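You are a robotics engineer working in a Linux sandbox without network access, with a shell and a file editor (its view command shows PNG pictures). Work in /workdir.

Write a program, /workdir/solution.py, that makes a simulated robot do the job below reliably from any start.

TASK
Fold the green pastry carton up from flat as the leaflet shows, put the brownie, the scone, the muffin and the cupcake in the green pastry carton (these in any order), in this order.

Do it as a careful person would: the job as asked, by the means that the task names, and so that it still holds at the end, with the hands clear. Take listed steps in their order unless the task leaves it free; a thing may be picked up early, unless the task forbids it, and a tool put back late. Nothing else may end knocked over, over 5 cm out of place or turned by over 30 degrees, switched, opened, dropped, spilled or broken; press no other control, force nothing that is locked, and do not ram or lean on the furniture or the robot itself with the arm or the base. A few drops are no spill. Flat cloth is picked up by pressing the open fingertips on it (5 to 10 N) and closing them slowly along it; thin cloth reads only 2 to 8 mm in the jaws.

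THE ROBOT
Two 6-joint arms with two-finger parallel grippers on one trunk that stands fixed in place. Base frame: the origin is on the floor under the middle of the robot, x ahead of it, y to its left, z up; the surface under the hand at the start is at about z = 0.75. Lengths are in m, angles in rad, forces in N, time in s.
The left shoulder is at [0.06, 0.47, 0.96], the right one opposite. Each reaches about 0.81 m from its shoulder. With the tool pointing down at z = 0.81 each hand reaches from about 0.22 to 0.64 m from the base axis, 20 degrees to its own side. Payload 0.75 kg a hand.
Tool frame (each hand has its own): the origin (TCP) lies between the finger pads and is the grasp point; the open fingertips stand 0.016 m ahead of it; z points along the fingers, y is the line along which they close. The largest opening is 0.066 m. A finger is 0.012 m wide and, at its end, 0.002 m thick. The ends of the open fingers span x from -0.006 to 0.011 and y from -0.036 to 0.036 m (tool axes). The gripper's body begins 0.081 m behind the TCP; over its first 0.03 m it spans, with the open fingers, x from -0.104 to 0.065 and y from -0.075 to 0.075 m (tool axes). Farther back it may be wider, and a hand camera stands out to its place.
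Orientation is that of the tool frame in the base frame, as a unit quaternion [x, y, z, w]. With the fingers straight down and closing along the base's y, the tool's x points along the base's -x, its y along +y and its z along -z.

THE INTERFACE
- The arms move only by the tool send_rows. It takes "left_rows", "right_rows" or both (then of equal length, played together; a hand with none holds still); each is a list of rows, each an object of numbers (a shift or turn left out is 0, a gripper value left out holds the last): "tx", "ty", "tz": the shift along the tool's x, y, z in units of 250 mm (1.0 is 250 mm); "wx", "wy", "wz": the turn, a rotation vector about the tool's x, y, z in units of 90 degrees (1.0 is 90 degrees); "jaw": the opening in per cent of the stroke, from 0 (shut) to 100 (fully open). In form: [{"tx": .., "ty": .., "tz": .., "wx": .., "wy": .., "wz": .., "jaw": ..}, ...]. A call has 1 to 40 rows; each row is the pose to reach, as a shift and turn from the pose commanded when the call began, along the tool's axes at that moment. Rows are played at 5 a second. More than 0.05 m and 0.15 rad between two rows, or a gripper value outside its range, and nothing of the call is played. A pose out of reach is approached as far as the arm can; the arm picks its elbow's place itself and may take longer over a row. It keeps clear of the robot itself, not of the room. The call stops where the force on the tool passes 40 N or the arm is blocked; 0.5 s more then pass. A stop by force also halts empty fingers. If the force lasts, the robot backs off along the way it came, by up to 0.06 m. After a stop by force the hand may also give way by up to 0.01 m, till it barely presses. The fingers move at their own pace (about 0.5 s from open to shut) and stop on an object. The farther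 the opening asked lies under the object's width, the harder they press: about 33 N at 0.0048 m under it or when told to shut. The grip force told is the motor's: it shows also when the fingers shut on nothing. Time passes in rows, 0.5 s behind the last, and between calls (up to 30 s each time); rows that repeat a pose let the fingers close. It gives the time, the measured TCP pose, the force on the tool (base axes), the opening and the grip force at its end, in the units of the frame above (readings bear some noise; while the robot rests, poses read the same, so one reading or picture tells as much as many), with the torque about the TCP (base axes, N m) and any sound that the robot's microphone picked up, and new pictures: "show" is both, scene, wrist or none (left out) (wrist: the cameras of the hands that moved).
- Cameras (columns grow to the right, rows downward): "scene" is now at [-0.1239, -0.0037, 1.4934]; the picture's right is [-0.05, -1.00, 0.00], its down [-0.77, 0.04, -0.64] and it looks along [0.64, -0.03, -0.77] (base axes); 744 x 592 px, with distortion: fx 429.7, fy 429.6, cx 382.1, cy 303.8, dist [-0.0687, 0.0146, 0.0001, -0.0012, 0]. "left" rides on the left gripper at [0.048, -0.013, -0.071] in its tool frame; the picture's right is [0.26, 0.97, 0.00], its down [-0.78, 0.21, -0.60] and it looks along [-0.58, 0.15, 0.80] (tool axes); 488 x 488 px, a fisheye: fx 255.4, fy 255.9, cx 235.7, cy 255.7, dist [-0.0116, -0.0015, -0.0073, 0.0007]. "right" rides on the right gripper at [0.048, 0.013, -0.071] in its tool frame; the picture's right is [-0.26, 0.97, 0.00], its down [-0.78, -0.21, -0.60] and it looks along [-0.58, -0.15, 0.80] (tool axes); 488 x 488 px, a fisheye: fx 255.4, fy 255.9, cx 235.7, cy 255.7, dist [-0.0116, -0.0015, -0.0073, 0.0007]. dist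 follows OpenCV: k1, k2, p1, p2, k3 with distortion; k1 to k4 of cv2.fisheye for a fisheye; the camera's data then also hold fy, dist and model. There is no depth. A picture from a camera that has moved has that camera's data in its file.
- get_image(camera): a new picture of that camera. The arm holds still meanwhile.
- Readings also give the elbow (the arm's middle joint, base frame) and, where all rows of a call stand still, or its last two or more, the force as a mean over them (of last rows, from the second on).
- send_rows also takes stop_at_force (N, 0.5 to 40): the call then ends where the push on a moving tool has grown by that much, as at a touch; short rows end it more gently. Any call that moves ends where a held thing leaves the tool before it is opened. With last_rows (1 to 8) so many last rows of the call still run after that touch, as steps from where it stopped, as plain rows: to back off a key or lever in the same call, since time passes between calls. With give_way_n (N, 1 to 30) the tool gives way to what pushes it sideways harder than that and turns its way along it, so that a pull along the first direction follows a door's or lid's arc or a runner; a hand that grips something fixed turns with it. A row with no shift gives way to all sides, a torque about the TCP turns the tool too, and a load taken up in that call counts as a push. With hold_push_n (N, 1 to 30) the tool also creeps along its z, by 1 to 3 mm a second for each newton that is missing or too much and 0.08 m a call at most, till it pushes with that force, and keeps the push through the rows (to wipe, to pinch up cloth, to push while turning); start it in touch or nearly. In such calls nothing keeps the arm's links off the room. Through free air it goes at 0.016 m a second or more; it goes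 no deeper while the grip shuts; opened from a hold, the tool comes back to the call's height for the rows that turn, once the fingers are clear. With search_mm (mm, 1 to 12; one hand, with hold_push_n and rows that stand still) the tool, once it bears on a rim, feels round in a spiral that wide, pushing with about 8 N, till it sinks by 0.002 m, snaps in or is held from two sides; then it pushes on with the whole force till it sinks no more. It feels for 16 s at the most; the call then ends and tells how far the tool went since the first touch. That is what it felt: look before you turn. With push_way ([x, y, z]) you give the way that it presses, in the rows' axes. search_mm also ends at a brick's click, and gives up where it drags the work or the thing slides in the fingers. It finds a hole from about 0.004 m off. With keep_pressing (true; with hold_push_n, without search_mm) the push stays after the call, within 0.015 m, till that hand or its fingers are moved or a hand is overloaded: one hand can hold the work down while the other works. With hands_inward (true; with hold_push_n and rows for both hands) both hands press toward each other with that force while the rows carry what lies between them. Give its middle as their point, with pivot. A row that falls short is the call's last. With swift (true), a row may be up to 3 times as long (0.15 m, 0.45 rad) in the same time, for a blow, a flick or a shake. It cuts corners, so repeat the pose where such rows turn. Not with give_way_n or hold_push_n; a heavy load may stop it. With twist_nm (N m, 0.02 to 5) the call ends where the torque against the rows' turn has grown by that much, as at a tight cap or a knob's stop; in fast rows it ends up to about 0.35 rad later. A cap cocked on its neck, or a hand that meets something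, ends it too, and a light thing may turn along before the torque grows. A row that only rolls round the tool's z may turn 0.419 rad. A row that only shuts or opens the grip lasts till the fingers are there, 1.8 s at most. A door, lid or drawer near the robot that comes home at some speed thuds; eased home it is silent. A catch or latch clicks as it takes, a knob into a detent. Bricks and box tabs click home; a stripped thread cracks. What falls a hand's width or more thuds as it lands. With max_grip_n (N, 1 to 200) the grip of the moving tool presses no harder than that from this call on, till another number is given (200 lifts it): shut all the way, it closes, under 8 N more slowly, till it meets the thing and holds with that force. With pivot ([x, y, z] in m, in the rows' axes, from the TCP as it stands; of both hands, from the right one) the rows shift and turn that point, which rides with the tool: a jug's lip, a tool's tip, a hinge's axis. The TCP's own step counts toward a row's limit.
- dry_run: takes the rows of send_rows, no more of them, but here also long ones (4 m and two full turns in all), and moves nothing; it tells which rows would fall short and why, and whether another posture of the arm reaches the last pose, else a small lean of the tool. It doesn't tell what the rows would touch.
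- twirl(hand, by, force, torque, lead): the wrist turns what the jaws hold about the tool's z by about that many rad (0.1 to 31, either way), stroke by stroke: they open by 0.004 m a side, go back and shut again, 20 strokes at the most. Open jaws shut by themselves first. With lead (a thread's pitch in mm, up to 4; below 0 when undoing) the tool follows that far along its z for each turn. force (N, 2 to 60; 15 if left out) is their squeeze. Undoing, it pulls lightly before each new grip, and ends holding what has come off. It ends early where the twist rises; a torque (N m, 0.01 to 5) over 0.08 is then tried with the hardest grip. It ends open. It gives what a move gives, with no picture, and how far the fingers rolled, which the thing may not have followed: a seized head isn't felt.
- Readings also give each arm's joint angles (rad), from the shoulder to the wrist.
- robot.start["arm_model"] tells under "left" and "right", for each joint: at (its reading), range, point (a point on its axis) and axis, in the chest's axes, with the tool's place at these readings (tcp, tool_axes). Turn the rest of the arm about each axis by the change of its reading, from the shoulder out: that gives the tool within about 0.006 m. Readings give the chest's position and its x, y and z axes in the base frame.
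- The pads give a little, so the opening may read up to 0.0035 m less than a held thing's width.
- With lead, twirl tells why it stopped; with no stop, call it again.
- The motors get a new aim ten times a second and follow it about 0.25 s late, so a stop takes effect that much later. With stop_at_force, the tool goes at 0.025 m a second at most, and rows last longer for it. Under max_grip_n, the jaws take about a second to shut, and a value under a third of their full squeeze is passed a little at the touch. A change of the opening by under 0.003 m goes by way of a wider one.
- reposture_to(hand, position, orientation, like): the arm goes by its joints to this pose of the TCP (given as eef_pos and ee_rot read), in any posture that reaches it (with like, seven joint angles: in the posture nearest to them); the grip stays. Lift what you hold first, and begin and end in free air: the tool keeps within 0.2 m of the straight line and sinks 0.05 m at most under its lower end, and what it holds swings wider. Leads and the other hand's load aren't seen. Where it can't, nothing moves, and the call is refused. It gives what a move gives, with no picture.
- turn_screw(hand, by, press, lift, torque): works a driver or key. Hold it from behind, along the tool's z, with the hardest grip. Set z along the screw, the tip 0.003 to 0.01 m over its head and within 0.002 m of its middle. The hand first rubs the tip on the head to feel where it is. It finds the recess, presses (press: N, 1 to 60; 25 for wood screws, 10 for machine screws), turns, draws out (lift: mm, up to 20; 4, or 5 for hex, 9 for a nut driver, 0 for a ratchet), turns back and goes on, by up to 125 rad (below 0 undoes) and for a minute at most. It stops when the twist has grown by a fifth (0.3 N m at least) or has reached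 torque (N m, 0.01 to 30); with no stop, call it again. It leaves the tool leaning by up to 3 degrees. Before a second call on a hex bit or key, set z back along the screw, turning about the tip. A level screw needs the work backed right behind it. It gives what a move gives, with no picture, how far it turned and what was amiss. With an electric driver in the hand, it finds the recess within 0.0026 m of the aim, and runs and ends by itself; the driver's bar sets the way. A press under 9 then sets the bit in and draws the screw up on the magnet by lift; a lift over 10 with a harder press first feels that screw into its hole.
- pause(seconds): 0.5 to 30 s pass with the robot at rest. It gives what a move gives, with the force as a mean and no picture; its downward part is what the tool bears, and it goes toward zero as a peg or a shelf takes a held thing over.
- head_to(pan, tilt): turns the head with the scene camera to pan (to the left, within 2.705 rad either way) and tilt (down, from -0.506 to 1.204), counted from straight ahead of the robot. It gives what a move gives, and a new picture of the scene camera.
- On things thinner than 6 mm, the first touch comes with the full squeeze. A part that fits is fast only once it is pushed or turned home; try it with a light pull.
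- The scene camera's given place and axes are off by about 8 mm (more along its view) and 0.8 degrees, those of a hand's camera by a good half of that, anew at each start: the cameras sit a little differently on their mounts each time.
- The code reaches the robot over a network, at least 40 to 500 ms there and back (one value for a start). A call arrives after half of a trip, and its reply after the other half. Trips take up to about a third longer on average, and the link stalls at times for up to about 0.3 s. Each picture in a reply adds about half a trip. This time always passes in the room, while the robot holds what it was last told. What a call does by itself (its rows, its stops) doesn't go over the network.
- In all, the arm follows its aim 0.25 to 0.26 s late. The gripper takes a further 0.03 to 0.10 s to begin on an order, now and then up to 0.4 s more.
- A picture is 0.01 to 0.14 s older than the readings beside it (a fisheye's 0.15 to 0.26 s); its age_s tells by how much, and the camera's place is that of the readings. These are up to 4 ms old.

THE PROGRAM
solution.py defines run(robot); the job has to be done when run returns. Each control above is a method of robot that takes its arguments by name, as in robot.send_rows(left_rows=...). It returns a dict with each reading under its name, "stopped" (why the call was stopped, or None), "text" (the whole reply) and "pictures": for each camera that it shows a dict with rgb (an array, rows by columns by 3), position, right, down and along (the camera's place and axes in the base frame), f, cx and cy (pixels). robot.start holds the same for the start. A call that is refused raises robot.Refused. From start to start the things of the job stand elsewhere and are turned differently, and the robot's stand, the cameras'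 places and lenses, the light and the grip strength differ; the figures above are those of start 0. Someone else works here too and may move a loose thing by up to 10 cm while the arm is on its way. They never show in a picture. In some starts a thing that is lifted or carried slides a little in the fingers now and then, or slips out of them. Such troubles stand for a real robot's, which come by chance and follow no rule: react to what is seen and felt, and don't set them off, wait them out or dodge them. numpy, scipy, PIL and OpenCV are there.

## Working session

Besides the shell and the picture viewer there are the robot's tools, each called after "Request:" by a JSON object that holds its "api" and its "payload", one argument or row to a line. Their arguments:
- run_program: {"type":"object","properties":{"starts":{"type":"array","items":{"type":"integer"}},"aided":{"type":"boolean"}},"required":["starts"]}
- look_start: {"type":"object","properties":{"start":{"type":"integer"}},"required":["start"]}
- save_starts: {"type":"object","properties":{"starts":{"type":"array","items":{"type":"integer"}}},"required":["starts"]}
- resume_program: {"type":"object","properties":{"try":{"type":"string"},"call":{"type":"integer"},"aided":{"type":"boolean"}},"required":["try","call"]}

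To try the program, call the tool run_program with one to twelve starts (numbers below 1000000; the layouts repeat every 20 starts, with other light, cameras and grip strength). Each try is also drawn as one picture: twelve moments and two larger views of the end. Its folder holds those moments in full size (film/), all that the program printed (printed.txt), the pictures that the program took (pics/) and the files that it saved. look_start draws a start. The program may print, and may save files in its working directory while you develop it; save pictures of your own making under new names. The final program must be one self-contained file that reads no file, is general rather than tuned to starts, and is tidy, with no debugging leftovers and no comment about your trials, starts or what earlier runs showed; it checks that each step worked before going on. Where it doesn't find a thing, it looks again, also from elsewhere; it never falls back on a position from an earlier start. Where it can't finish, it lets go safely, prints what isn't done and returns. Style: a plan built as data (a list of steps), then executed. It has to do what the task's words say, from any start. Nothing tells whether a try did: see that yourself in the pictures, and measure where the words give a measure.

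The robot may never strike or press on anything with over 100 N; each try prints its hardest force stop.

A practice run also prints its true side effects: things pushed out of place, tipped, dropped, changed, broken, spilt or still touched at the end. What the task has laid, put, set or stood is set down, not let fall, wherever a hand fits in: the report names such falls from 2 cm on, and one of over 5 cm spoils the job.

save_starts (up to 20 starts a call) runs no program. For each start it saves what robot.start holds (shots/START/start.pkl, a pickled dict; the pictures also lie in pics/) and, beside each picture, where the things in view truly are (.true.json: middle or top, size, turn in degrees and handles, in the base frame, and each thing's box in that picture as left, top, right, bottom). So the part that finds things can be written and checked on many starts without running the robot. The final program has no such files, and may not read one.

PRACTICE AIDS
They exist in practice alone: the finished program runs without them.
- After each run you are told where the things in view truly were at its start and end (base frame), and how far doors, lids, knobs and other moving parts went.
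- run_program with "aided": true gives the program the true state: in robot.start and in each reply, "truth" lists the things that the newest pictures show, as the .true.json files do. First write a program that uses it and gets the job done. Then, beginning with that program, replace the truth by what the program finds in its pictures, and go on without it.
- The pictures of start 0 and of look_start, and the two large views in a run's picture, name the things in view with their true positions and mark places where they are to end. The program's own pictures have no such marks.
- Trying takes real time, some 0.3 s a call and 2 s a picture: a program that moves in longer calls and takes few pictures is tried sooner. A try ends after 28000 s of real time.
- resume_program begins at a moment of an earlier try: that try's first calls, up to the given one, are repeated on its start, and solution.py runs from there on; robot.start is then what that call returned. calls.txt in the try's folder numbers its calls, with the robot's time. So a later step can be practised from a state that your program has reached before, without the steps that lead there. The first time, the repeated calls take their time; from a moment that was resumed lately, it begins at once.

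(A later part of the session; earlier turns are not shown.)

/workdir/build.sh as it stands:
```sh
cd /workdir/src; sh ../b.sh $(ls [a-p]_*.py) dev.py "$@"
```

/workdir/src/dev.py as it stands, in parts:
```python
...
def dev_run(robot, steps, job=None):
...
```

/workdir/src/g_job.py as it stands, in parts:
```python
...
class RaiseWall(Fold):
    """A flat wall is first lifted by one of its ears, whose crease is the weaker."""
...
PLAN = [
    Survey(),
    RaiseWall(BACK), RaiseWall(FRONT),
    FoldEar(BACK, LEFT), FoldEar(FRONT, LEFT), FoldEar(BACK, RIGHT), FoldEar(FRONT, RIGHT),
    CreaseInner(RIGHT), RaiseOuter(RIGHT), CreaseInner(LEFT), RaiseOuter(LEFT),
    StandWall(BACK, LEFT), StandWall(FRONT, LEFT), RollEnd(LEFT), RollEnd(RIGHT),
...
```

View /workdir/runs/070_start311/film.png

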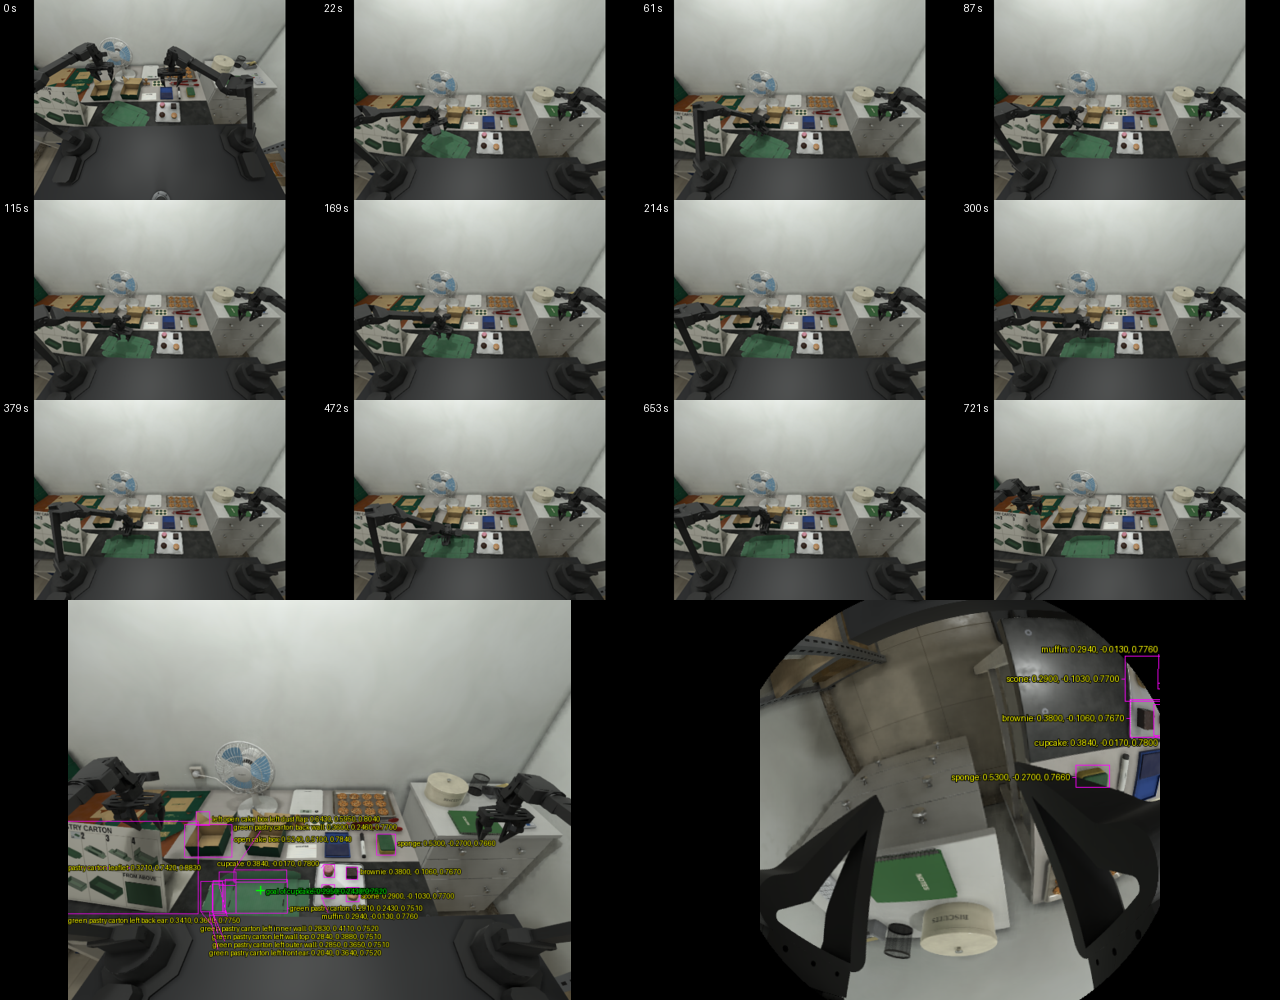

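```bash
cd /workdir; ls runs/070_start311 runs/070_start311/pics | grep -v json | tr '\n' ' '; head -20 runs/070_start311/calls.txt | cut -c1-200; grep -n -i "stop" runs/070_start311/calls.txt | cut -c1-200 | head -20; cat src/f_strokes.py | sed -n 1,260p
```

```text
runs/070_start311: calls.txt film film.png pics printed.txt solution.py  runs/070_start311/pics: 000_left.png 000_right.png 000_scene.png 003_scene.png 004_left.png 005_left.png 006_left.png 008_left.png 009_left.png 011_left.png 012_left.png 014_left.png 015_left.png 017_left.png 018_left.png 024_left.png 035_left.png 046_left.png 057_left.png 062_left.png 073_left.png 081_left.png 087_left.png 096_left.png 106_left.png 112_left.png 118_left.png 124_left.png 135_left.png 140_left.png 151_left.png 156_left.png 169_left.png 175_left.png 185_left.png 191_left.png 201_left.png 206_left.png 212_left.png 222_left.png 227_left.png 237_left.png 242_left.png 252_left.png 258_left.png 267_left.png 273_left.png 282_left.png 288_left.png 297_left.png 303_left.png 312_left.png 318_left.png 327_left.png 333_left.png 342_left.png 1 2.1 s reposture_to
2 3.5 s reposture_to
3 4.7 s head_to
4 7.4 s send_rows
5 9.4 s send_rows
6 11.7 s send_rows
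7 14.3 s send_rows
8 17.0 s send_rows
9 19.8 s send_rows
10 22.3 s send_rows
11 25.9 s send_rows
12 28.4 s send_rows
13 30.9 s send_rows
14 35.7 s send_rows
15 39.9 s send_rows
16 41.9 s send_rows
17 46.1 s send_rows
18 49.5 s send_rows
19 53.6 s send_rows
20 55.2 s send_rows

# ---------------------------------------------------------- folding strokes
# One finger (A) stands on the card and holds it down while the other (B) moves the flap.

FULL_GRIP, SAFE = 200, 88


def tool_yaw(azimuth):
    """Turn of the tool, out of the two that close along an azimuth, that suits the left wrist."""
    return wrap(azimuth - 90 + 50, 180) - 50


def straddle(anchor, azimuth, yaw, width, roll, gap=None, push=0.0, share=0.0, pitch=0.0):
    """Finger A at the anchor, B a width away along the azimuth and raised by the roll.

    The push bears on A, or by share on a point toward B. The pitch leans the hand about the line between them."""
    tilt = turn(np.cross(heading(azimuth), UP), roll) @ turn(heading(azimuth), pitch)
    span = tilt @ heading(azimuth) * width
    return Way(anchor + span / 2, tilt @ turn(UP, yaw) @ DOWN, width if gap is None else gap, push,
               anchor + span * share)


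def small_steps(keys, sizes):
    """Rows along a polyline of keys, none longer than the given sizes in the first columns."""
    keys = np.array(keys, float)
    lengths = (np.abs(np.diff(keys[:, :len(sizes)], axis=0)) / sizes).max(1)
    along = np.concatenate([[0], np.cumsum(np.maximum(lengths, 1e-3))])
    stops = np.linspace(0, along[-1], max(1, int(along[-1])) + 1)[1:]
    return np.stack([np.interp(stops, along, column) for column in keys.T], 1)


def jaws_later(ways):
    """The jaws are quicker than the arm, so they are told each opening one row later."""
    return [way._replace(gap=before.gap) for way, before in zip(ways[1:] + ways[-1:], ways)]


def touch_width(gap, length, angle, roll):
    """Opening at which B touches a flap that stands at an angle, with A a gap behind its hinge."""
    x, z = gap + length * cos(angle), length * sin(angle)
    width = x * cos(roll) + z * sin(roll) - 0.105 * max(z * cos(roll) - x * sin(roll), 0)
    if angle > 84 + roll:
        width = max(width, (gap * sin(angle) + CARD / 2) / sin(angle - roll))
    return width


class Stroke:
    """A run of moves of one hand in the carton's frame. Its envelope is the ways that need the most room."""

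    def perform(self, arm, carton):
        """Returns why the stroke ended early, or None."""
        self.arm, self.carton = arm, carton
        try:
            self.run()
        except Halt as halt:
            self.let_go()
            return str(halt)
        return None

    def play(self, ways, **options):
        self.arm.follow(self.carton, ways, **options)

    def approach(self, way):
        """Comes down to a way from above."""
        high = way.place + UP * max(8, SAFE - way.place[2])
        self.arm.hurry(self.carton, way._replace(place=high), grip=FULL_GRIP)
        self.arm.move(self.carton, way.place, step=15, hold=1)

    def leave(self, ways):
        """Plays the last ways and then rises straight up."""
        last = ways[-1]
        heights = np.linspace(last.place[2], SAFE, 2 + int(max(0, SAFE - last.place[2]) / 18))[1:]
        rise = [Way(vec(*last.place[:2], z), last.axes, last.gap) for z in heights if z > last.place[2]]
        self.play(ways + rise, grip=FULL_GRIP)

    def let_go(self):
        """After a stop: opens away from the lower finger, then rises."""
        (finger, across), width = self.arm.lower_finger(self.carton), self.arm.width
        axes = self.arm.pose(self.carton)[1]
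        for steps in (((1, 5), (2, 12), (3, 20), (5, 28)), ((10, 28), (22, 28)), ((45, 28), (68, 28), (SAFE, 28))):
            gaps = [(lift, min(STROKE, width + wider)) for lift, wider in steps]
            try:
                self.play([Way(finger + across * gap / 2 + UP * lift, axes, gap) for lift, gap in gaps], grip=FULL_GRIP)
            except Halt:
                continue


@dataclass
class Lever(Stroke):
    """Raises a flap: pinches its edge against the anchor, rolls the hand, then closes to overfold it.

    With shut_to, the light pinch itself closes that far as soon as the edge slides along B."""

    hinge: tuple
    azimuth: float
    gap: float
    length: float
    angle: float
    roll_to: float
    fold_to: float = None
    push: float = 16
    grip: float = 6
    spare: float = 4
    hover: float = 48
    chunk: float = 14
    pitch: float = 0
    shut_to: float = None

    def way(self, roll, width, gap=None, push=0.0, share=0.0, lift=0.0):
        pitch = self.pitch * max(roll, 0) / self.roll_to
        anchor = vec(*self.hinge, 0.5 + 2 * sin(max(roll, 0)) + 4 * sin(abs(pitch)) + lift)
        anchor -= heading(self.azimuth) * self.gap
        return straddle(anchor, self.azimuth, tool_yaw(self.azimuth), width, roll, gap, push, share, pitch)

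    def width_at(self, angle, roll):
        return touch_width(self.gap, self.length, angle, roll)

    def opening(self):
        return min(STROKE - 0.5, self.gap + max(0, self.length * cos(self.angle)) + self.spare + 5 * (self.angle > 80))

    def envelope(self):
        width = 35 if self.fold_to else self.width_at(self.roll_to + 8, self.roll_to)
        last = min(width, self.width_at(self.fold_to or 0, self.roll_to))
        return [self.way(0, self.opening()), self.way(0, self.opening(), lift=SAFE),
                self.way(0.75 * self.roll_to, width + 8), self.way(self.roll_to, width), self.way(self.roll_to, last)]

    def ease(self):
        self.push = max(11, self.push - 0.7 * max(0, np.linalg.norm(self.arm.force) - 26))

    def landing(self, roll, share=0.0):
        """Hovers over the anchor, and returns the ways down and into the push."""
        width = self.opening()
        self.approach(self.way(roll, width, lift=self.hover))
        return ([self.way(roll, width, lift=z) for z in np.linspace(self.hover, 0.5, 2 + int(self.hover / 9))[1:]]
                + [self.way(roll, width, None, self.push * k, share) for k in (0.3, 0.7, 1, 1)])

    def run(self):
        roll, angle, jaw, slides = np.interp(self.angle, (9, 18), (-0.3, 2)), self.angle, self.opening(), True
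        if angle < 4.5:
            roll, angle, jaw, slides = self.ratchet(7, 1, self.catch_edge())
        elif angle < 40:
            width = self.width_at(angle, roll)
            jaw = self.shut_to or width - 7
            self.play(self.landing(roll) + [self.way(roll, width + 0.5, jaw, self.push)] * 4, grip=self.grip)
            self.arm.touches(self.carton, 1.3)
            depth = self.length * sin(angle - roll) - self.gap * sin(roll)
            roll, angle, jaw, slides = self.ratchet(roll, depth, jaw)
        else:
            self.play(self.landing(roll))
            self.arm.touches(self.carton, 1.3)
        keys = [(roll, self.arm.width, 0.7 * self.push)]
        if self.fold_to and slides:
            keys, angle = self.overfold(roll, self.arm.width, jaw, angle), self.fold_to
        self.release(keys, angle)

    def catch_edge(self):
        """Pinches the edge of a flap that lies flat and lifts it a little, till it holds. Returns the opening asked."""
        width, wide = self.width_at(0, 0) - 1.5, self.opening()
        jaw, ways = width - 5.5, self.landing(-1.5, 0.5)
        for roll, grip in ((-1.5, 0), (-0.8, 2), (-2.2, 0), (-1.2, 3)):
            ways = ways or ([self.way(r, wide, None, 9) for r in (5, 3, 1)]
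                            + [self.way(roll, wide, None, self.push * k, 0.5) for k in (0.8, 1)])
            ways += [self.way(roll, width + 2, jaw, self.push, 0.5)] * 4
            ways += [self.way(roll, width + 1, jaw, self.push, share) for share in (0.33, 0.17)]
            ways += [self.way(roll + (7 - roll) * (k / 3) ** 1.5, width, jaw, self.push) for k in range(4)]
            self.play(ways, grip=self.grip + grip)
            self.arm.touches(self.carton, 1.3)
            if self.arm.width > jaw + 1.2 and self.arm.squeeze > 1.5:
                return jaw
            ways = []
        raise Halt("the edge slips from the finger")

    def ratchet(self, roll, depth, jaw):
        """Rolls the hand with the flap's edge pinched at a depth on B.

        Returns roll, flap angle, opening asked, and whether the edge now slides along B."""
        def angle_at(r):
            return r + math.asin(np.clip((depth + self.gap * sin(r)) / self.length, -1, 1)) / DEG

        slides = False
        while roll < self.roll_to and not slides:
            self.ease()
            rolls = np.linspace(roll, min(self.roll_to, roll + self.chunk), 4)
            widths = np.array([self.width_at(angle_at(r), r) for r in rolls])
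            widths += self.arm.width - widths[0]
            if widths[-1] - 5 < jaw and not self.shut_to:
                jaw = min(jaw - 3.5, widths[-1] - 6)
            self.play([self.way(r, w, jaw, self.push + r / 10) for r, w in zip(rolls[1:], widths[1:])], grip=self.grip)
            roll, ahead = rolls[-1], widths[-1] - self.arm.width
            slides = bool(self.fold_to) and angle_at(roll) - roll > (26 if ahead > 3 else 42)
            if (depth < 6 or self.shut_to) and self.arm.width < jaw + 1:
                break
        angle = angle_at(roll)
        if slides:
            angle = max(angle, min(a for a in range(20, 120) if self.width_at(a, roll) < self.arm.width or a == 119))
        return roll, angle, jaw, slides

    def overfold(self, roll, width, jaw, angle):
        """Closes B onto the flap's back. Returns the keys of the way back."""
        keys, first_roll = [(roll, width, 0, 0)], roll
        long_arm = self.gap > self.length
        for a in np.linspace(angle, self.fold_to, 25)[1:]:
            roll = min(first_roll + (a - angle) * 0.9, self.roll_to, max(first_roll, a - 42))
            if long_arm:
                roll = min(roll, atan2(30 * sin(a) + CARD, self.gap + 30 * cos(a)))
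            width = min(width, self.width_at(a, roll))
            keys.append((roll, width, np.interp(a, (145, 160), (0, 5)) * long_arm, 0.6 * max(0, -cos(a))))
        rows = small_steps(keys, (5, 3.4))
        before = self.way(*keys[0][:2], jaw)
        for part in np.array_split(rows, max(1 + (len(rows) > 2), len(rows) // 4)):
            self.ease()
            ways = [self.way(r, w, min(jaw, w - 1), self.push - less, share) for r, w, less, share in part]
            self.play(jaws_later([before] + ways), grip=FULL_GRIP)
            before = ways[-1]
        width = self.arm.width
        return [(roll, width, 7)] + [
            (r, w, 6) for r, w, _, _ in keys[::-1] if w > width + 2 and r >= min(roll, 20)]

    def release(self, keys, angle):
        need = self.gap + self.length * max(0, cos(0.48 * (angle - 12))) + 5
        roll = max(4, min(keys[-1][0], 15, math.acos(min(1, need / STROKE)) / DEG))
        width = min(STROKE, max(need / cos(roll), keys[-1][1] + 4))
        middle = [key for key in keys[1:] if key[1] < width - 8] or [(keys[0][0], min(width, keys[0][1] + 10), 8)]
        rows = [keys[0], *small_steps(keys[:1] + middle + [(roll, width, 7)], (6, 4.5))]
        ways = jaws_later([self.way(r, w, None, push) for r, w, push in rows])
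        self.leave(ways + [self.way(roll, width, None, 3), self.way(roll, width, lift=3)])


def with_leans(strokes):
    """The strokes, and those that roll far also with the hand leaning to either side."""
    return strokes + [replace(stroke, pitch=pitch) for stroke in strokes for pitch in (14, -14)
                      if isinstance(stroke, Lever) and stroke.roll_to > 25]


@dataclass
class Knuckle(Lever):
    """Stands the inner wall up, then pinches its root and lifts it, so that the narrow top is creased too."""

    # B's rise and its way inward
    PATH = ((0.8, 0.7), (1.6, 1), (2.4, 1.5), (3.2, 2.2), (4, 3.2), (4.6, 4.5), (5, 6))

    def envelope(self):
        return [self.way(0, self.opening()), self.way(0, self.opening(), lift=SAFE), self.way(18, 36)]

    def reach(self):
        """How far out B stands."""
        place, axes = self.arm.pose(self.carton)
        return place @ heading(self.azimuth) + abs(axes[:, 1] @ heading(self.azimuth)) * self.arm.width / 2

    def run(self):
        self.play(self.landing(2))
        self.arm.touches(self.carton, 1.3)
        wide, near = self.opening(), self.gap + 3.5
        ways = [self.way(np.interp(width, (near, wide - 8), (0, 2)), width, None, self.push)
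                for width in np.linspace(wide, near, int((wide - near) / 3.4) + 1)]
        self.play(jaws_later(ways) + ways[-1:])
        for jaw in self.gap - vec(3, 7, 11):
            self.play([self.way(0, jaw + 2, jaw, self.push)] * 4, grip=5)
            if self.arm.width > jaw + 0.8:
                break
        root, start = self.arm.width, self.reach()
```

```bash
cd /workdir; python3 - <<'E'
from PIL import Image, ImageDraw
import glob
fs=sorted(glob.glob('runs/070_start311/pics/*_left.png'))[11:]
fs=fs[::2][:24]
W=Image.new('RGB',(6*260,4*220))
for i,f in enumerate(fs):
    im=Image.open(f).convert('RGB').crop((40,10,450,357)).resize((260,220)); ImageDraw.Draw(im).text((2,2),f[-12:-9],fill='yellow'); W.paste(im,(i%6*260,i//6*220))
W.save('v/a.png')
E
cat src/x1.py src/x2.py src/x4.py; cat b.sh s.sh g.sh; awk '{printf "%s:%s ", $1,$2}' runs/070_start311/calls.txt | cut -c1-1500
```

```text
def run(robot):
    spy = Spy(robot); L, R = Arm(spy, 'left'), Arm(spy, 'right'); B = Frame(); out = []
    def note(tag): log(tag, spy.calls, 't %.1f real %.0f' % (spy.last['time_s'], time.time() - spy.t0), np.round((L.joints - L.aim) * 1e3, 1), L.force)
    log('clock', time.time())
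    R.reposture(B, Way(vec(330, -520, 260), DOWN)); note('right')
    L.reposture(B, Way(vec(330, 520, 300), DOWN)); note('left')
    r = spy.head_to(pan=0.0, tilt=0.7); out.append(('scene', r)); note('head')
    c = spy.truth['carton']; F = Frame(c['centre'][0] * 1e3, c['centre'][1] * 1e3, 0)
    seat = vec(48.4, -13, -87); look = vec(-0.58, 0.15, 0.80)
    for yaw, tilt_dir, tilt, dist in ((0, 0, 0, 230), (0, 0, -30, 210), (-60, 90, 25, 220), (-120, 0, 0, 210), (-90, 0, 25, 200), (-90, 90, -25, 210), (45, 0, -10, 220), (0, 90, 20, 190), (0, 0, 0, 170)):
        axes = turn(np.cross(heading(tilt_dir), UP), tilt) @ turn(UP, yaw) @ DOWN
        d = axes @ (look * 0.55 + UP * 0.45); d /= np.linalg.norm(d)
        place = -d * dist - axes @ seat; place[2] = max(place[2], 100)
        try: L.move(F, place, axes, gap=66, step=100, step_turn=0.4, swift=True, hold=2, show='wrist')
        except Halt as e: log('halt', e); continue
        out.append(('left', L.reply)); note('pose')
    pickle.dump(out, open('cal.pkl', 'wb')); log('clock', time.time())
def run(robot):
    spy = Spy(robot); L = Arm(spy, 'left'); B = Frame()
    L.reposture(B, Way(vec(330, 200, 200), DOWN))
    for y in (120, 230):
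      for yaw, lean, z in ((0, 0, 0), (-45, 0, 0), (-90, 0, 0), (-135, 0, 0), (45, 0, 0), (-90, 0, 24), (-90, 0, 50), (-90, 34, 15), (-90, -15, 0), (0, 0, 30), (-180, 0, 0), (-90, 0, 100), (0, 0, 100), (0, 20, 100)):
        axes = turn(EY, -lean) @ turn(UP, yaw) @ DOWN; xs = np.arange(330, 130, -5)
        rows = [L._row((B.to_base(vec(x, y, z)) - axes @ TIP, axes), None) for x in xs]
        t = robot.dry_run(left_rows=rows)['text']; m = re.search(r'row (\d+)', t)
        log(y, yaw, lean, z, 'first short at x', xs[int(m.group(1)) - 1] if m else None, t[:110].replace('\n', ' '))
def true_glance(job, su, sv, height):
    way = job.room.fit_in(job.carton, Way(vec(0, 100 * sv, 130), DOWN, STROKE))
    job.arm.hurry(job.carton, way, hold=1, grip=FULL_GRIP)
    spy = job.robot; f = spy.frame() or job.carton; a = {**job.angles, **spy.angles(spy.truth)}
    log('    at %.0f,%.0f,%.0f' % (f.x, f.y, f.yaw), show_angles(a), '')
    return Fit(f, vec(*a.values()), None, 1.0)
Job.glance = true_glance
def run(robot): dev_run(robot, [Survey(), CreaseInner(RIGHT), CreaseInner(LEFT)])
cd /workdir/src && cat "$@" > ../solution.py && cd .. && python3 -c "import ast;ast.parse(open('solution.py').read())"
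# compact summary of a run's log: s.sh 047_start2 [first line]
python3 - "$@" <<'P'
import sys,re
L=open('/workdir/runs/%s/log.txt'%sys.argv[1]).read().split('\n'); step=''; out=[]; cur=''
for l in L[int(sys.argv[2]) if len(sys.argv)>2 else 0:]:
    if l.startswith('=='):
        step=l; out.append(l); continue
    m=re.match(r'\s+at (\S+) W (\S+) L e(\S+) o(\S+) R e(\S+) o(\S+)(.*)',l)
    if m:
        c,w,le,lo,re_,ro,rest=m.groups(); rest=re.sub(r' fit0.[6-9].','',rest)
        t=('W%s e%s %s'%(w,le,re_) if 'back wall' in step or 'front wall' in step else 'W%s e%s o%s'%((w,le,lo) if 'left' in step else (w,re_,ro)))
        out[-1]+=' -> %s %s%s'%(c,t.replace('-0','0'),rest); continue
    if l.startswith(('  HALT','  TEXT')): out[-1]+=' ['+re.sub(r'left hand: out of reach, approached as far as the arm can: |stopped in |\(left hand\): the |stops so far.*?N','',l.strip())[:70]+']'; continue
    l=re.sub(r' t\d+','',l).replace('Lever','').replace(' fNone','').replace(' p0','').replace('slack ','s')
    out.append(re.sub(r' az-?\d+','',l))
print('\n'.join(out))
P
# g.sh run from to [w|L|R] : fine log, only calls in touch, shortened
sh /workdir/f.sh $1 $2 $3 220 | grep -v "^ at\|TEXT.*stops so far" | sed -E 's/ t[0-9]+ / /' | case ${4:-w} in w) sed -E 's/ L e([^ ]+) o[^ ]+ R e([^ ]+) o[^ ]+/ e\1 \2/';; L) sed -E 's/ L e/ e/; s/ R e[^ ]+ o[^ ]+//';; R) sed -E 's/ L e[^ ]+ o[^ ]+ R e/ e/';; esac | cut -c1-150
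1:2.1 2:3.5 3:4.7 4:7.4 5:9.4 6:11.7 7:14.3 8:17.0 9:19.8 10:22.3 11:25.9 12:28.4 13:30.9 14:35.7 15:39.9 16:41.9 17:46.1 18:49.5 19:53.6 20:55.2 21:59.6 22:61.1 23:62.8 24:66.3 25:69.7 26:73.8 27:75.4 28:79.1 29:80.3 30:82.0 31:83.2 32:86.6 33:89.9 34:93.9 35:95.5 36:98.7 37:100.4 38:102.1 39:103.9 40:107.3 41:110.9 42:115.2 43:117.2 44:120.8 45:124.4 46:127.2 47:128.7 48:132.0 49:133.7 50:135.4 51:137.2 52:140.4 53:142.8 54:147.7 55:149.7 56:151.7 57:153.1 58:154.0 59:155.2 60:158.8 61:163.2 62:165.2 63:169.0 64:172.8 65:176.0 66:177.4 67:181.2 68:182.9 69:184.1 70:185.5 71:188.8 72:191.2 73:194.2 74:195.6 75:199.0 76:200.7 77:202.7 78:204.5 79:208.6 80:211.0 81:214.0 82:215.5 83:218.7 84:221.1 85:223.5 86:226.5 87:227.9 88:230.9 89:233.3 90:235.7 91:238.9 92:240.4 93:243.5 94:246.1 95:248.5 96:251.7 97:253.0 98:255.6 99:257.4 100:259.1 101:260.6 102:262.2 103:266.5 104:269.1 105:272.2 106:273.6 107:277.2 108:279.6 109:282.0 110:285.1 111:286.5 112:289.1 113:290.9 114:292.4 115:294.2 116:295.8 117:300.0 118:302.6 119:305.8 120:307.2 121:310.6 122:313.2 123:315.6 124:318.6 125:320.0 126:322.6 127:324.2 128:325.8 129:327.4 130:329.6 131:330.5 132:331.9 133:332.9 134:334.0 135:337.0 136:340.5 137:341.9 138:345.3 139:347.7 140:350.1 141:353.2 142:354.6 143:357.2 144:358.9 145:360.5 146:362.1 147:363.6 148:367.9 149:370.4 150:373.7 151:375.1 152:378.5 153:380.9 154:383.3 155:386.5 156:387.9 157:390.5 158:392.6 159:394.2 160:395.8 161:397.3 162:401.6 163:404.3 164:407.6 165:409.0
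```

View /workdir/v/a.png

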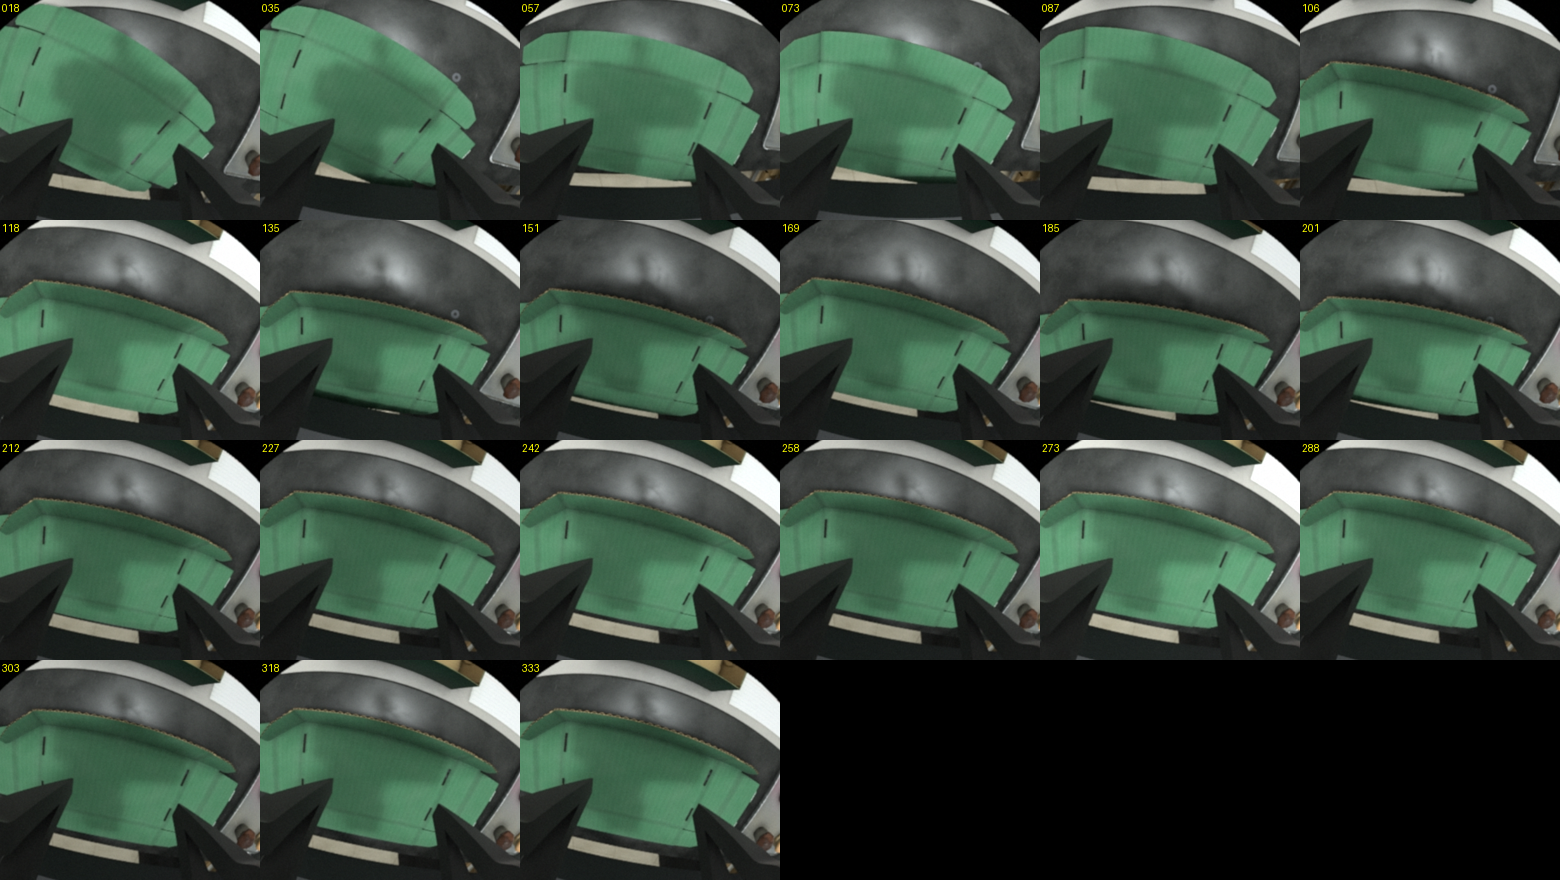

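```bash
cd /workdir; cat > src/x5.py <<'E'
RaiseWall.most = 11
def run(robot): dev_run(robot, PLAN[:2])
E
sh build.sh x5.py
```

```text
(no output)
```

Request:
{"api": "run_program", "payload": {
  "starts": [311,331,351,371],
  "aided": true
}}

```text
start 311: the program ran to its end; ended at 395 s after 150 calls; force stops 1, the hardest at 40 N; side effects: none; picture: runs/071_start311/film.png
truly, at the start (base frame, m): green pastry carton middle [0.314, 0.277, 0.751], turned -113.0 degrees; brownie middle [0.38, -0.106, 0.767], turned -92.0 degrees; green pastry carton inside top [0.318, 0.275, 0.752], turned -113.0 degrees; scone middle [0.29, -0.103, 0.77], turned -82.0 degrees; muffin middle [0.294, -0.013, 0.776], turned -77.0 degrees; cupcake middle [0.384, -0.017, 0.78], turned -87.0 degrees; steel platter middle [0.337, -0.06, 0.755], turned -92.0 degrees; green pastry carton left back ear middle [0.437, 0.36, 0.751], turned to 0.0 degrees (shut 90.0, open 0.0); green pastry carton left outer wall middle [0.361, 0.389, 0.751], turned to 0.0 degrees (shut 90.0, open 0.0); green pastry carton left wall top middle [0.37, 0.41, 0.751], turned to 0.0 degrees (shut 90.0, open 0.0); green pastry carton back wall middle [0.39, 0.245, 0.751], turned to 0.0 degrees (shut 90.0, open 0.0); open cake box middle [0.528, 0.255, 0.784], turned -94.0 degrees; green pastry carton left inner wall middle [0.379, 0.432, 0.751], turned to 0.0 degrees (shut 90.0, open 0.0); ink pad middle [0.499, -0.055, 0.757], turned -90.0 degrees; green pastry carton left front ear middle [0.288, 0.423, 0.751], turned to 0.0 degrees (shut 90.0, open 0.0); green pastry carton front wall middle [0.238, 0.308, 0.751], turned to 0.0 degrees (shut 90.0, open 0.0)
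truly, at the end (base frame, m): green pastry carton middle [0.301, 0.26, 0.751], turned -88.0 degrees; brownie middle [0.38, -0.106, 0.767], turned -92.0 degrees; green pastry carton inside top [0.305, 0.26, 0.752], turned -88.0 degrees; scone middle [0.29, -0.103, 0.77], turned -82.0 degrees; muffin middle [0.294, -0.013, 0.776], turned -77.0 degrees; cupcake middle [0.384, -0.017, 0.78], turned -87.0 degrees; green pastry carton back wall middle [0.365, 0.262, 0.772], turned to 81.6 degrees (shut 90.0, open 0.0); green pastry carton right back ear middle [0.371, 0.137, 0.77], turned to -4.1 degrees (shut 90.0, open 0.0); green pastry carton right outer wall middle [0.305, 0.138, 0.751], turned to 0.3 degrees (shut 90.0, open 0.0); green pastry carton left back ear middle [0.363, 0.386, 0.77], turned to -3.4 degrees (shut 90.0, open 0.0); green pastry carton front wall middle [0.219, 0.257, 0.751], turned to 0.5 degrees (shut 90.0, open 0.0); green pastry carton right wall top middle [0.306, 0.114, 0.751], turned to 0.7 degrees (shut 90.0, open 0.0); green pastry carton left outer wall middle [0.297, 0.382, 0.751], turned to 0.7 degrees (shut 90.0, open 0.0); green pastry carton right inner wall middle [0.307, 0.092, 0.752], turned to -0.0 degrees (shut 90.0, open 0.0); green pastry carton left wall top middle [0.297, 0.405, 0.752], turned to 0.1 degrees (shut 90.0, open 0.0); green pastry carton right front ear middle [0.225, 0.132, 0.751], turned to 0.5 degrees (shut 90.0, open 0.0)
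truly, parts that move: green pastry carton left back ear turns from 90 (shut) to 0 (open) degrees: 0 at the start, -18 to 61.7 on the way, -3.4 at the end; green pastry carton left outer wall turns from 90 (shut) to 0 (open) degrees: 0 at the start, -11.7 to 2.4 on the way, 0.7 at the end; green pastry carton left wall top turns from 90 (shut) to 0 (open) degrees: 0 at the start, -0.8 to 6.6 on the way, 0.1 at the end; green pastry carton back wall turns from 90 (shut) to 0 (open) degrees: 0 at the start, 0 to 149.6 on the way, 81.6 at the end; green pastry carton left inner wall turns from 90 (shut) to 0 (open) degrees: 0 at the start, 0 to 1.2 on the way, 0.8 at the end; green pastry carton left front ear turns from 90 (shut) to 0 (open) degrees: 0 at the start, 0 to 2.2 on the way, 0.5 at the end; green pastry carton front wall turns from 90 (shut) to 0 (open) degrees: 0 at the start, 0 to 0.7 on the way, 0.5 at the end; desk fan vanes turns from 0 (shut) to 180 (open) degrees: 0 at the start, 0 to 0 on the way, 0 at the end

start 331: the program ran to its end; ended at 271 s after 101 calls; force stops 0; side effects: none; picture: runs/071_start331/film.png
truly, at the start (base frame, m): green pastry carton middle [0.314, 0.277, 0.751], turned -113.0 degrees; brownie middle [0.38, -0.107, 0.767], turned -92.0 degrees; green pastry carton inside top [0.318, 0.275, 0.752], turned -113.0 degrees; scone middle [0.29, -0.103, 0.77], turned -82.0 degrees; muffin middle [0.294, -0.013, 0.776], turned -77.0 degrees; cupcake middle [0.384, -0.017, 0.78], turned -87.0 degrees; steel platter middle [0.337, -0.06, 0.755], turned -92.0 degrees; ink pad middle [0.499, -0.055, 0.757], turned -90.0 degrees; green pastry carton right back ear middle [0.34, 0.13, 0.751],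 turned to 0.0 degrees (shut 90.0, open 0.0); green pastry carton left back ear middle [0.437, 0.36, 0.751], turned to 0.0 degrees (shut 90.0, open 0.0); green pastry carton left outer wall middle [0.361, 0.389, 0.751], turned to 0.0 degrees (shut 90.0, open 0.0); green pastry carton right inner wall middle [0.249, 0.122, 0.751], turned to 0.0 degrees (shut 90.0, open 0.0); green pastry carton left wall top middle [0.37, 0.41, 0.751], turned to 0.0 degrees (shut 90.0, open 0.0); green pastry carton left inner wall middle [0.379, 0.432, 0.751], turned to 0.0 degrees (shut 90.0, open 0.0); order card middle [0.5, 0.1, 0.75], turned -88.0 degrees; green pastry carton right wall top middle [0.258, 0.143, 0.751], turned to 0.0 degrees (shut 90.0, open 0.0)
truly, at the end (base frame, m): green pastry carton middle [0.305, 0.254, 0.751], turned -91.0 degrees; brownie middle [0.38, -0.107, 0.767], turned -92.0 degrees; green pastry carton inside top [0.309, 0.254, 0.752], turned -91.0 degrees; scone middle [0.29, -0.103, 0.77], turned -82.0 degrees; muffin middle [0.294, -0.013, 0.776], turned -77.0 degrees; cupcake middle [0.384, -0.017, 0.78], turned -87.0 degrees; green pastry carton back wall middle [0.368, 0.253, 0.772], turned to 84.0 degrees (shut 90.0, open 0.0); green pastry carton right back ear middle [0.37, 0.128, 0.77], turned to -8.1 degrees (shut 90.0, open 0.0); green pastry carton right outer wall middle [0.303, 0.132, 0.751], turned to 0.2 degrees (shut 90.0, open 0.0); green pastry carton left back ear middle [0.372, 0.377, 0.77], turned to -3.4 degrees (shut 90.0, open 0.0); green pastry carton front wall middle [0.223, 0.255, 0.751], turned to 0.7 degrees (shut 90.0, open 0.0); green pastry carton right wall top middle [0.302, 0.109, 0.751], turned to 0.7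 degrees (shut 90.0, open 0.0); green pastry carton left outer wall middle [0.307, 0.376, 0.751], turned to 0.5 degrees (shut 90.0, open 0.0); green pastry carton right inner wall middle [0.302, 0.086, 0.752], turned to -0.0 degrees (shut 90.0, open 0.0); open cake box middle [0.528, 0.255, 0.784], turned -94.0 degrees; green pastry carton left wall top middle [0.307, 0.399, 0.751], turned to -0.1 degrees (shut 90.0, open 0.0)
truly, parts that move: green pastry carton right back ear turns from 90 (shut) to 0 (open) degrees: 0 at the start, -25.5 to 0.1 on the way, -8.1 at the end; green pastry carton left back ear turns from 90 (shut) to 0 (open) degrees: 0 at the start, -25.9 to 49.9 on the way, -3.4 at the end; green pastry carton left outer wall turns from 90 (shut) to 0 (open) degrees: 0 at the start, -9.1 to 4.3 on the way, 0.5 at the end; green pastry carton right inner wall turns from 90 (shut) to 0 (open) degrees: 0 at the start, 0 to 0 on the way, -0 at the end; green pastry carton left wall top turns from 90 (shut) to 0 (open) degrees: 0 at the start, -0.3 to 3.1 on the way, -0.1 at the end; green pastry carton left inner wall turns from 90 (shut) to 0 (open) degrees: 0 at the start, 0 to 1.1 on the way, 0.2 at the end; green pastry carton right wall top turns from 90 (shut) to 0 (open) degrees: 0 at the start, 0 to 1.2 on the way, 0.7 at the end; green pastry carton back wall turns from 90 (shut) to 0 (open) degrees: 0 at the start, 0 to 151.2 on the way, 84 at the end

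start 351: the program ran to its end; ended at 265 s after 100 calls; force stops 1, the hardest at 40 N; side effects: none; picture: runs/071_start351/film.png
truly, at the start (base frame, m): green pastry carton middle [0.314, 0.277, 0.751], turned -113.0 degrees; brownie middle [0.38, -0.106, 0.767], turned -92.0 degrees; green pastry carton inside top [0.318, 0.275, 0.752], turned -113.0 degrees; scone middle [0.29, -0.103, 0.77], turned -82.0 degrees; muffin middle [0.294, -0.013, 0.776], turned -77.0 degrees; cupcake middle [0.384, -0.017, 0.78], turned -87.0 degrees; steel platter middle [0.337, -0.06, 0.755], turned -92.0 degrees; green pastry carton left back ear middle [0.437, 0.36, 0.751], turned to 0.0 degrees (shut 90.0, open 0.0); green pastry carton left inner wall middle [0.379, 0.432, 0.751], turned to 0.0 degrees (shut 90.0, open 0.0); green pastry carton left wall top middle [0.37, 0.41, 0.751], turned to 0.0 degrees (shut 90.0, open 0.0); green pastry carton left outer wall middle [0.361, 0.389, 0.751], turned to 0.0 degrees (shut 90.0, open 0.0); open cake box middle [0.524, 0.51, 0.784], turned -87.0 degrees; open cake box middle [0.528, 0.255, 0.784], turned -94.0 degrees; ink pad middle [0.499, -0.055, 0.757], turned -90.0 degrees; green pastry carton left front ear middle [0.288, 0.423, 0.751], turned to 0.0 degrees (shut 90.0, open 0.0); green pastry carton right back ear middle [0.34, 0.13, 0.751], turned to 0.0 degrees (shut 90.0, open 0.0)
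truly, at the end (base frame, m): green pastry carton middle [0.309, 0.261, 0.751], turned -90.0 degrees; brownie middle [0.38, -0.106, 0.767], turned -92.0 degrees; green pastry carton inside top [0.313, 0.261, 0.752], turned -90.0 degrees; scone middle [0.29, -0.103, 0.77], turned -82.0 degrees; muffin middle [0.294, -0.013, 0.776], turned -77.0 degrees; cupcake middle [0.384, -0.017, 0.78], turned -87.0 degrees; green pastry carton back wall middle [0.372, 0.261, 0.772], turned to 83.7 degrees (shut 90.0, open 0.0); green pastry carton right back ear middle [0.377, 0.137, 0.77], turned to -10.5 degrees (shut 90.0, open 0.0); green pastry carton right outer wall middle [0.309, 0.139, 0.751], turned to 0.4 degrees (shut 90.0, open 0.0); green pastry carton left back ear middle [0.374, 0.386, 0.77], turned to -6.2 degrees (shut 90.0, open 0.0); green pastry carton front wall middle [0.227, 0.26, 0.751], turned to 0.8 degrees (shut 90.0, open 0.0); green pastry carton right wall top middle [0.31, 0.116, 0.751], turned to -0.0 degrees (shut 90.0, open 0.0); green pastry carton left outer wall middle [0.308, 0.383, 0.751], turned to 0.7 degrees (shut 90.0, open 0.0); open cake box middle [0.528, 0.255, 0.784], turned -94.0 degrees; green pastry carton right inner wall middle [0.31, 0.093, 0.752], turned to -0.0 degrees (shut 90.0, open 0.0); green pastry carton left wall top middle [0.308, 0.406, 0.752], turned to -0.1 degrees (shut 90.0, open 0.0)
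truly, parts that move: green pastry carton left back ear turns from 90 (shut) to 0 (open) degrees: 0 at the start, -25.6 to 40.3 on the way, -6.2 at the end; green pastry carton left inner wall turns from 90 (shut) to 0 (open) degrees: 0 at the start, 0 to 1 on the way, 1 at the end; green pastry carton left wall top turns from 90 (shut) to 0 (open) degrees: 0 at the start, -0.7 to 2.1 on the way, -0.1 at the end; green pastry carton left outer wall turns from 90 (shut) to 0 (open) degrees: 0 at the start, -6.4 to 2.8 on the way, 0.7 at the end; green pastry carton left front ear turns from 90 (shut) to 0 (open) degrees: 0 at the start, 0 to 2.6 on the way, 0.4 at the end; green pastry carton right back ear turns from 90 (shut) to 0 (open) degrees: 0 at the start, -25.8 to 0.3 on the way, -10.5 at the end; left open cake box right dust flap turns from 89 (shut) to 0 (open) degrees: 57.6 at the start, 57.6 to 57.6 on the way, 57.6 at the end; green pastry carton back wall turns from 90 (shut) to 0 (open) degrees: 0 at the start, 0 to 150.4 on the way, 83.7 at the end

start 371: the program ran to its end; ended at 296 s after 118 calls; force stops 1, the hardest at 46 N; side effects: none; picture: runs/071_start371/film.png
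truly, at the start (base frame, m): green pastry carton middle [0.314, 0.277, 0.751], turned -113.0 degrees; brownie middle [0.38, -0.106, 0.767], turned -92.0 degrees; green pastry carton inside top [0.318, 0.275, 0.752], turned -113.0 degrees; scone middle [0.29, -0.103, 0.77], turned -82.0 degrees; muffin middle [0.294, -0.013, 0.776], turned -77.0 degrees; cupcake middle [0.384, -0.017, 0.78], turned -87.0 degrees; green pastry carton left back ear middle [0.437, 0.36, 0.751], turned to 0.0 degrees (shut 90.0, open 0.0); steel platter middle [0.337, -0.06, 0.755], turned -92.0 degrees; open cake box middle [0.528, 0.255, 0.784], turned -94.0 degrees; green pastry carton left outer wall middle [0.361, 0.389, 0.751], turned to 0.0 degrees (shut 90.0, open 0.0); green pastry carton back wall middle [0.39, 0.245, 0.751], turned to 0.0 degrees (shut 90.0, open 0.0); green pastry carton left wall top middle [0.37, 0.41, 0.751], turned to 0.0 degrees (shut 90.0, open 0.0); green pastry carton left inner wall middle [0.379, 0.432, 0.751], turned to 0.0 degrees (shut 90.0, open 0.0); desk fan vanes middle [0.743, 0.36, 1.015], turned to 0.0 degrees (shut 0.0, open 180.0); green pastry carton left front ear middle [0.288, 0.423, 0.751], turned to 0.0 degrees (shut 90.0, open 0.0); right open cake box left dust flap middle [0.658, 0.324, 0.811], turned to 61.3 degrees (shut 89.0, open 0.0)
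truly, at the end (base frame, m): green pastry carton middle [0.298, 0.25, 0.751], turned -90.0 degrees; brownie middle [0.38, -0.106, 0.767], turned -92.0 degrees; green pastry carton inside top [0.302, 0.25, 0.752], turned -90.0 degrees; scone middle [0.29, -0.103, 0.77], turned -82.0 degrees; muffin middle [0.294, -0.013, 0.776], turned -77.0 degrees; cupcake middle [0.384, -0.017, 0.78], turned -87.0 degrees; green pastry carton back wall middle [0.36, 0.251, 0.772], turned to 86.1 degrees (shut 90.0, open 0.0); green pastry carton right back ear middle [0.367, 0.127, 0.77], turned to -12.3 degrees (shut 90.0, open 0.0); green pastry carton right outer wall middle [0.299, 0.128, 0.751], turned to 0.3 degrees (shut 90.0, open 0.0); green pastry carton left back ear middle [0.361, 0.375, 0.77], turned to -3.7 degrees (shut 90.0, open 0.0); green pastry carton front wall middle [0.216, 0.25, 0.751], turned to 0.5 degrees (shut 90.0, open 0.0); green pastry carton right wall top middle [0.299, 0.105, 0.751], turned to 0.7 degrees (shut 90.0, open 0.0); green pastry carton left outer wall middle [0.298, 0.372, 0.751], turned to 0.7 degrees (shut 90.0, open 0.0); green pastry carton right inner wall middle [0.299, 0.082, 0.752], turned to -0.0 degrees (shut 90.0, open 0.0); green pastry carton left wall top middle [0.297, 0.396, 0.752], turned to 0.0 degrees (shut 90.0, open 0.0); green pastry carton right front ear middle [0.218, 0.125, 0.751], turned to 0.5 degrees (shut 90.0, open 0.0)
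truly, parts that move: green pastry carton left back ear turns from 90 (shut) to 0 (open) degrees: 0 at the start, -31.1 to 62 on the way, -3.7 at the end; green pastry carton left outer wall turns from 90 (shut) to 0 (open) degrees: 0 at the start, -10.8 to 3.6 on the way, 0.7 at the end; green pastry carton back wall turns from 90 (shut) to 0 (open) degrees: 0 at the start, 0 to 153.3 on the way, 86.1 at the end; green pastry carton left wall top turns from 90 (shut) to 0 (open) degrees: 0 at the start, -0.5 to 6.3 on the way, 0 at the end; green pastry carton left inner wall turns from 90 (shut) to 0 (open) degrees: 0 at the start, 0 to 1.2 on the way, 0.6 at the end; desk fan vanes turns from 0 (shut) to 180 (open) degrees: 0 at the start, 0 to 0 on the way, 0 at the end; green pastry carton left front ear turns from 90 (shut) to 0 (open) degrees: 0 at the start, 0 to 3.3 on the way, 0.5 at the end; right open cake box left dust flap turns from 89 (shut) to 0 (open) degrees: 61.3 at the start, 61.3 to 61.3 on the way, 61.3 at the end
```

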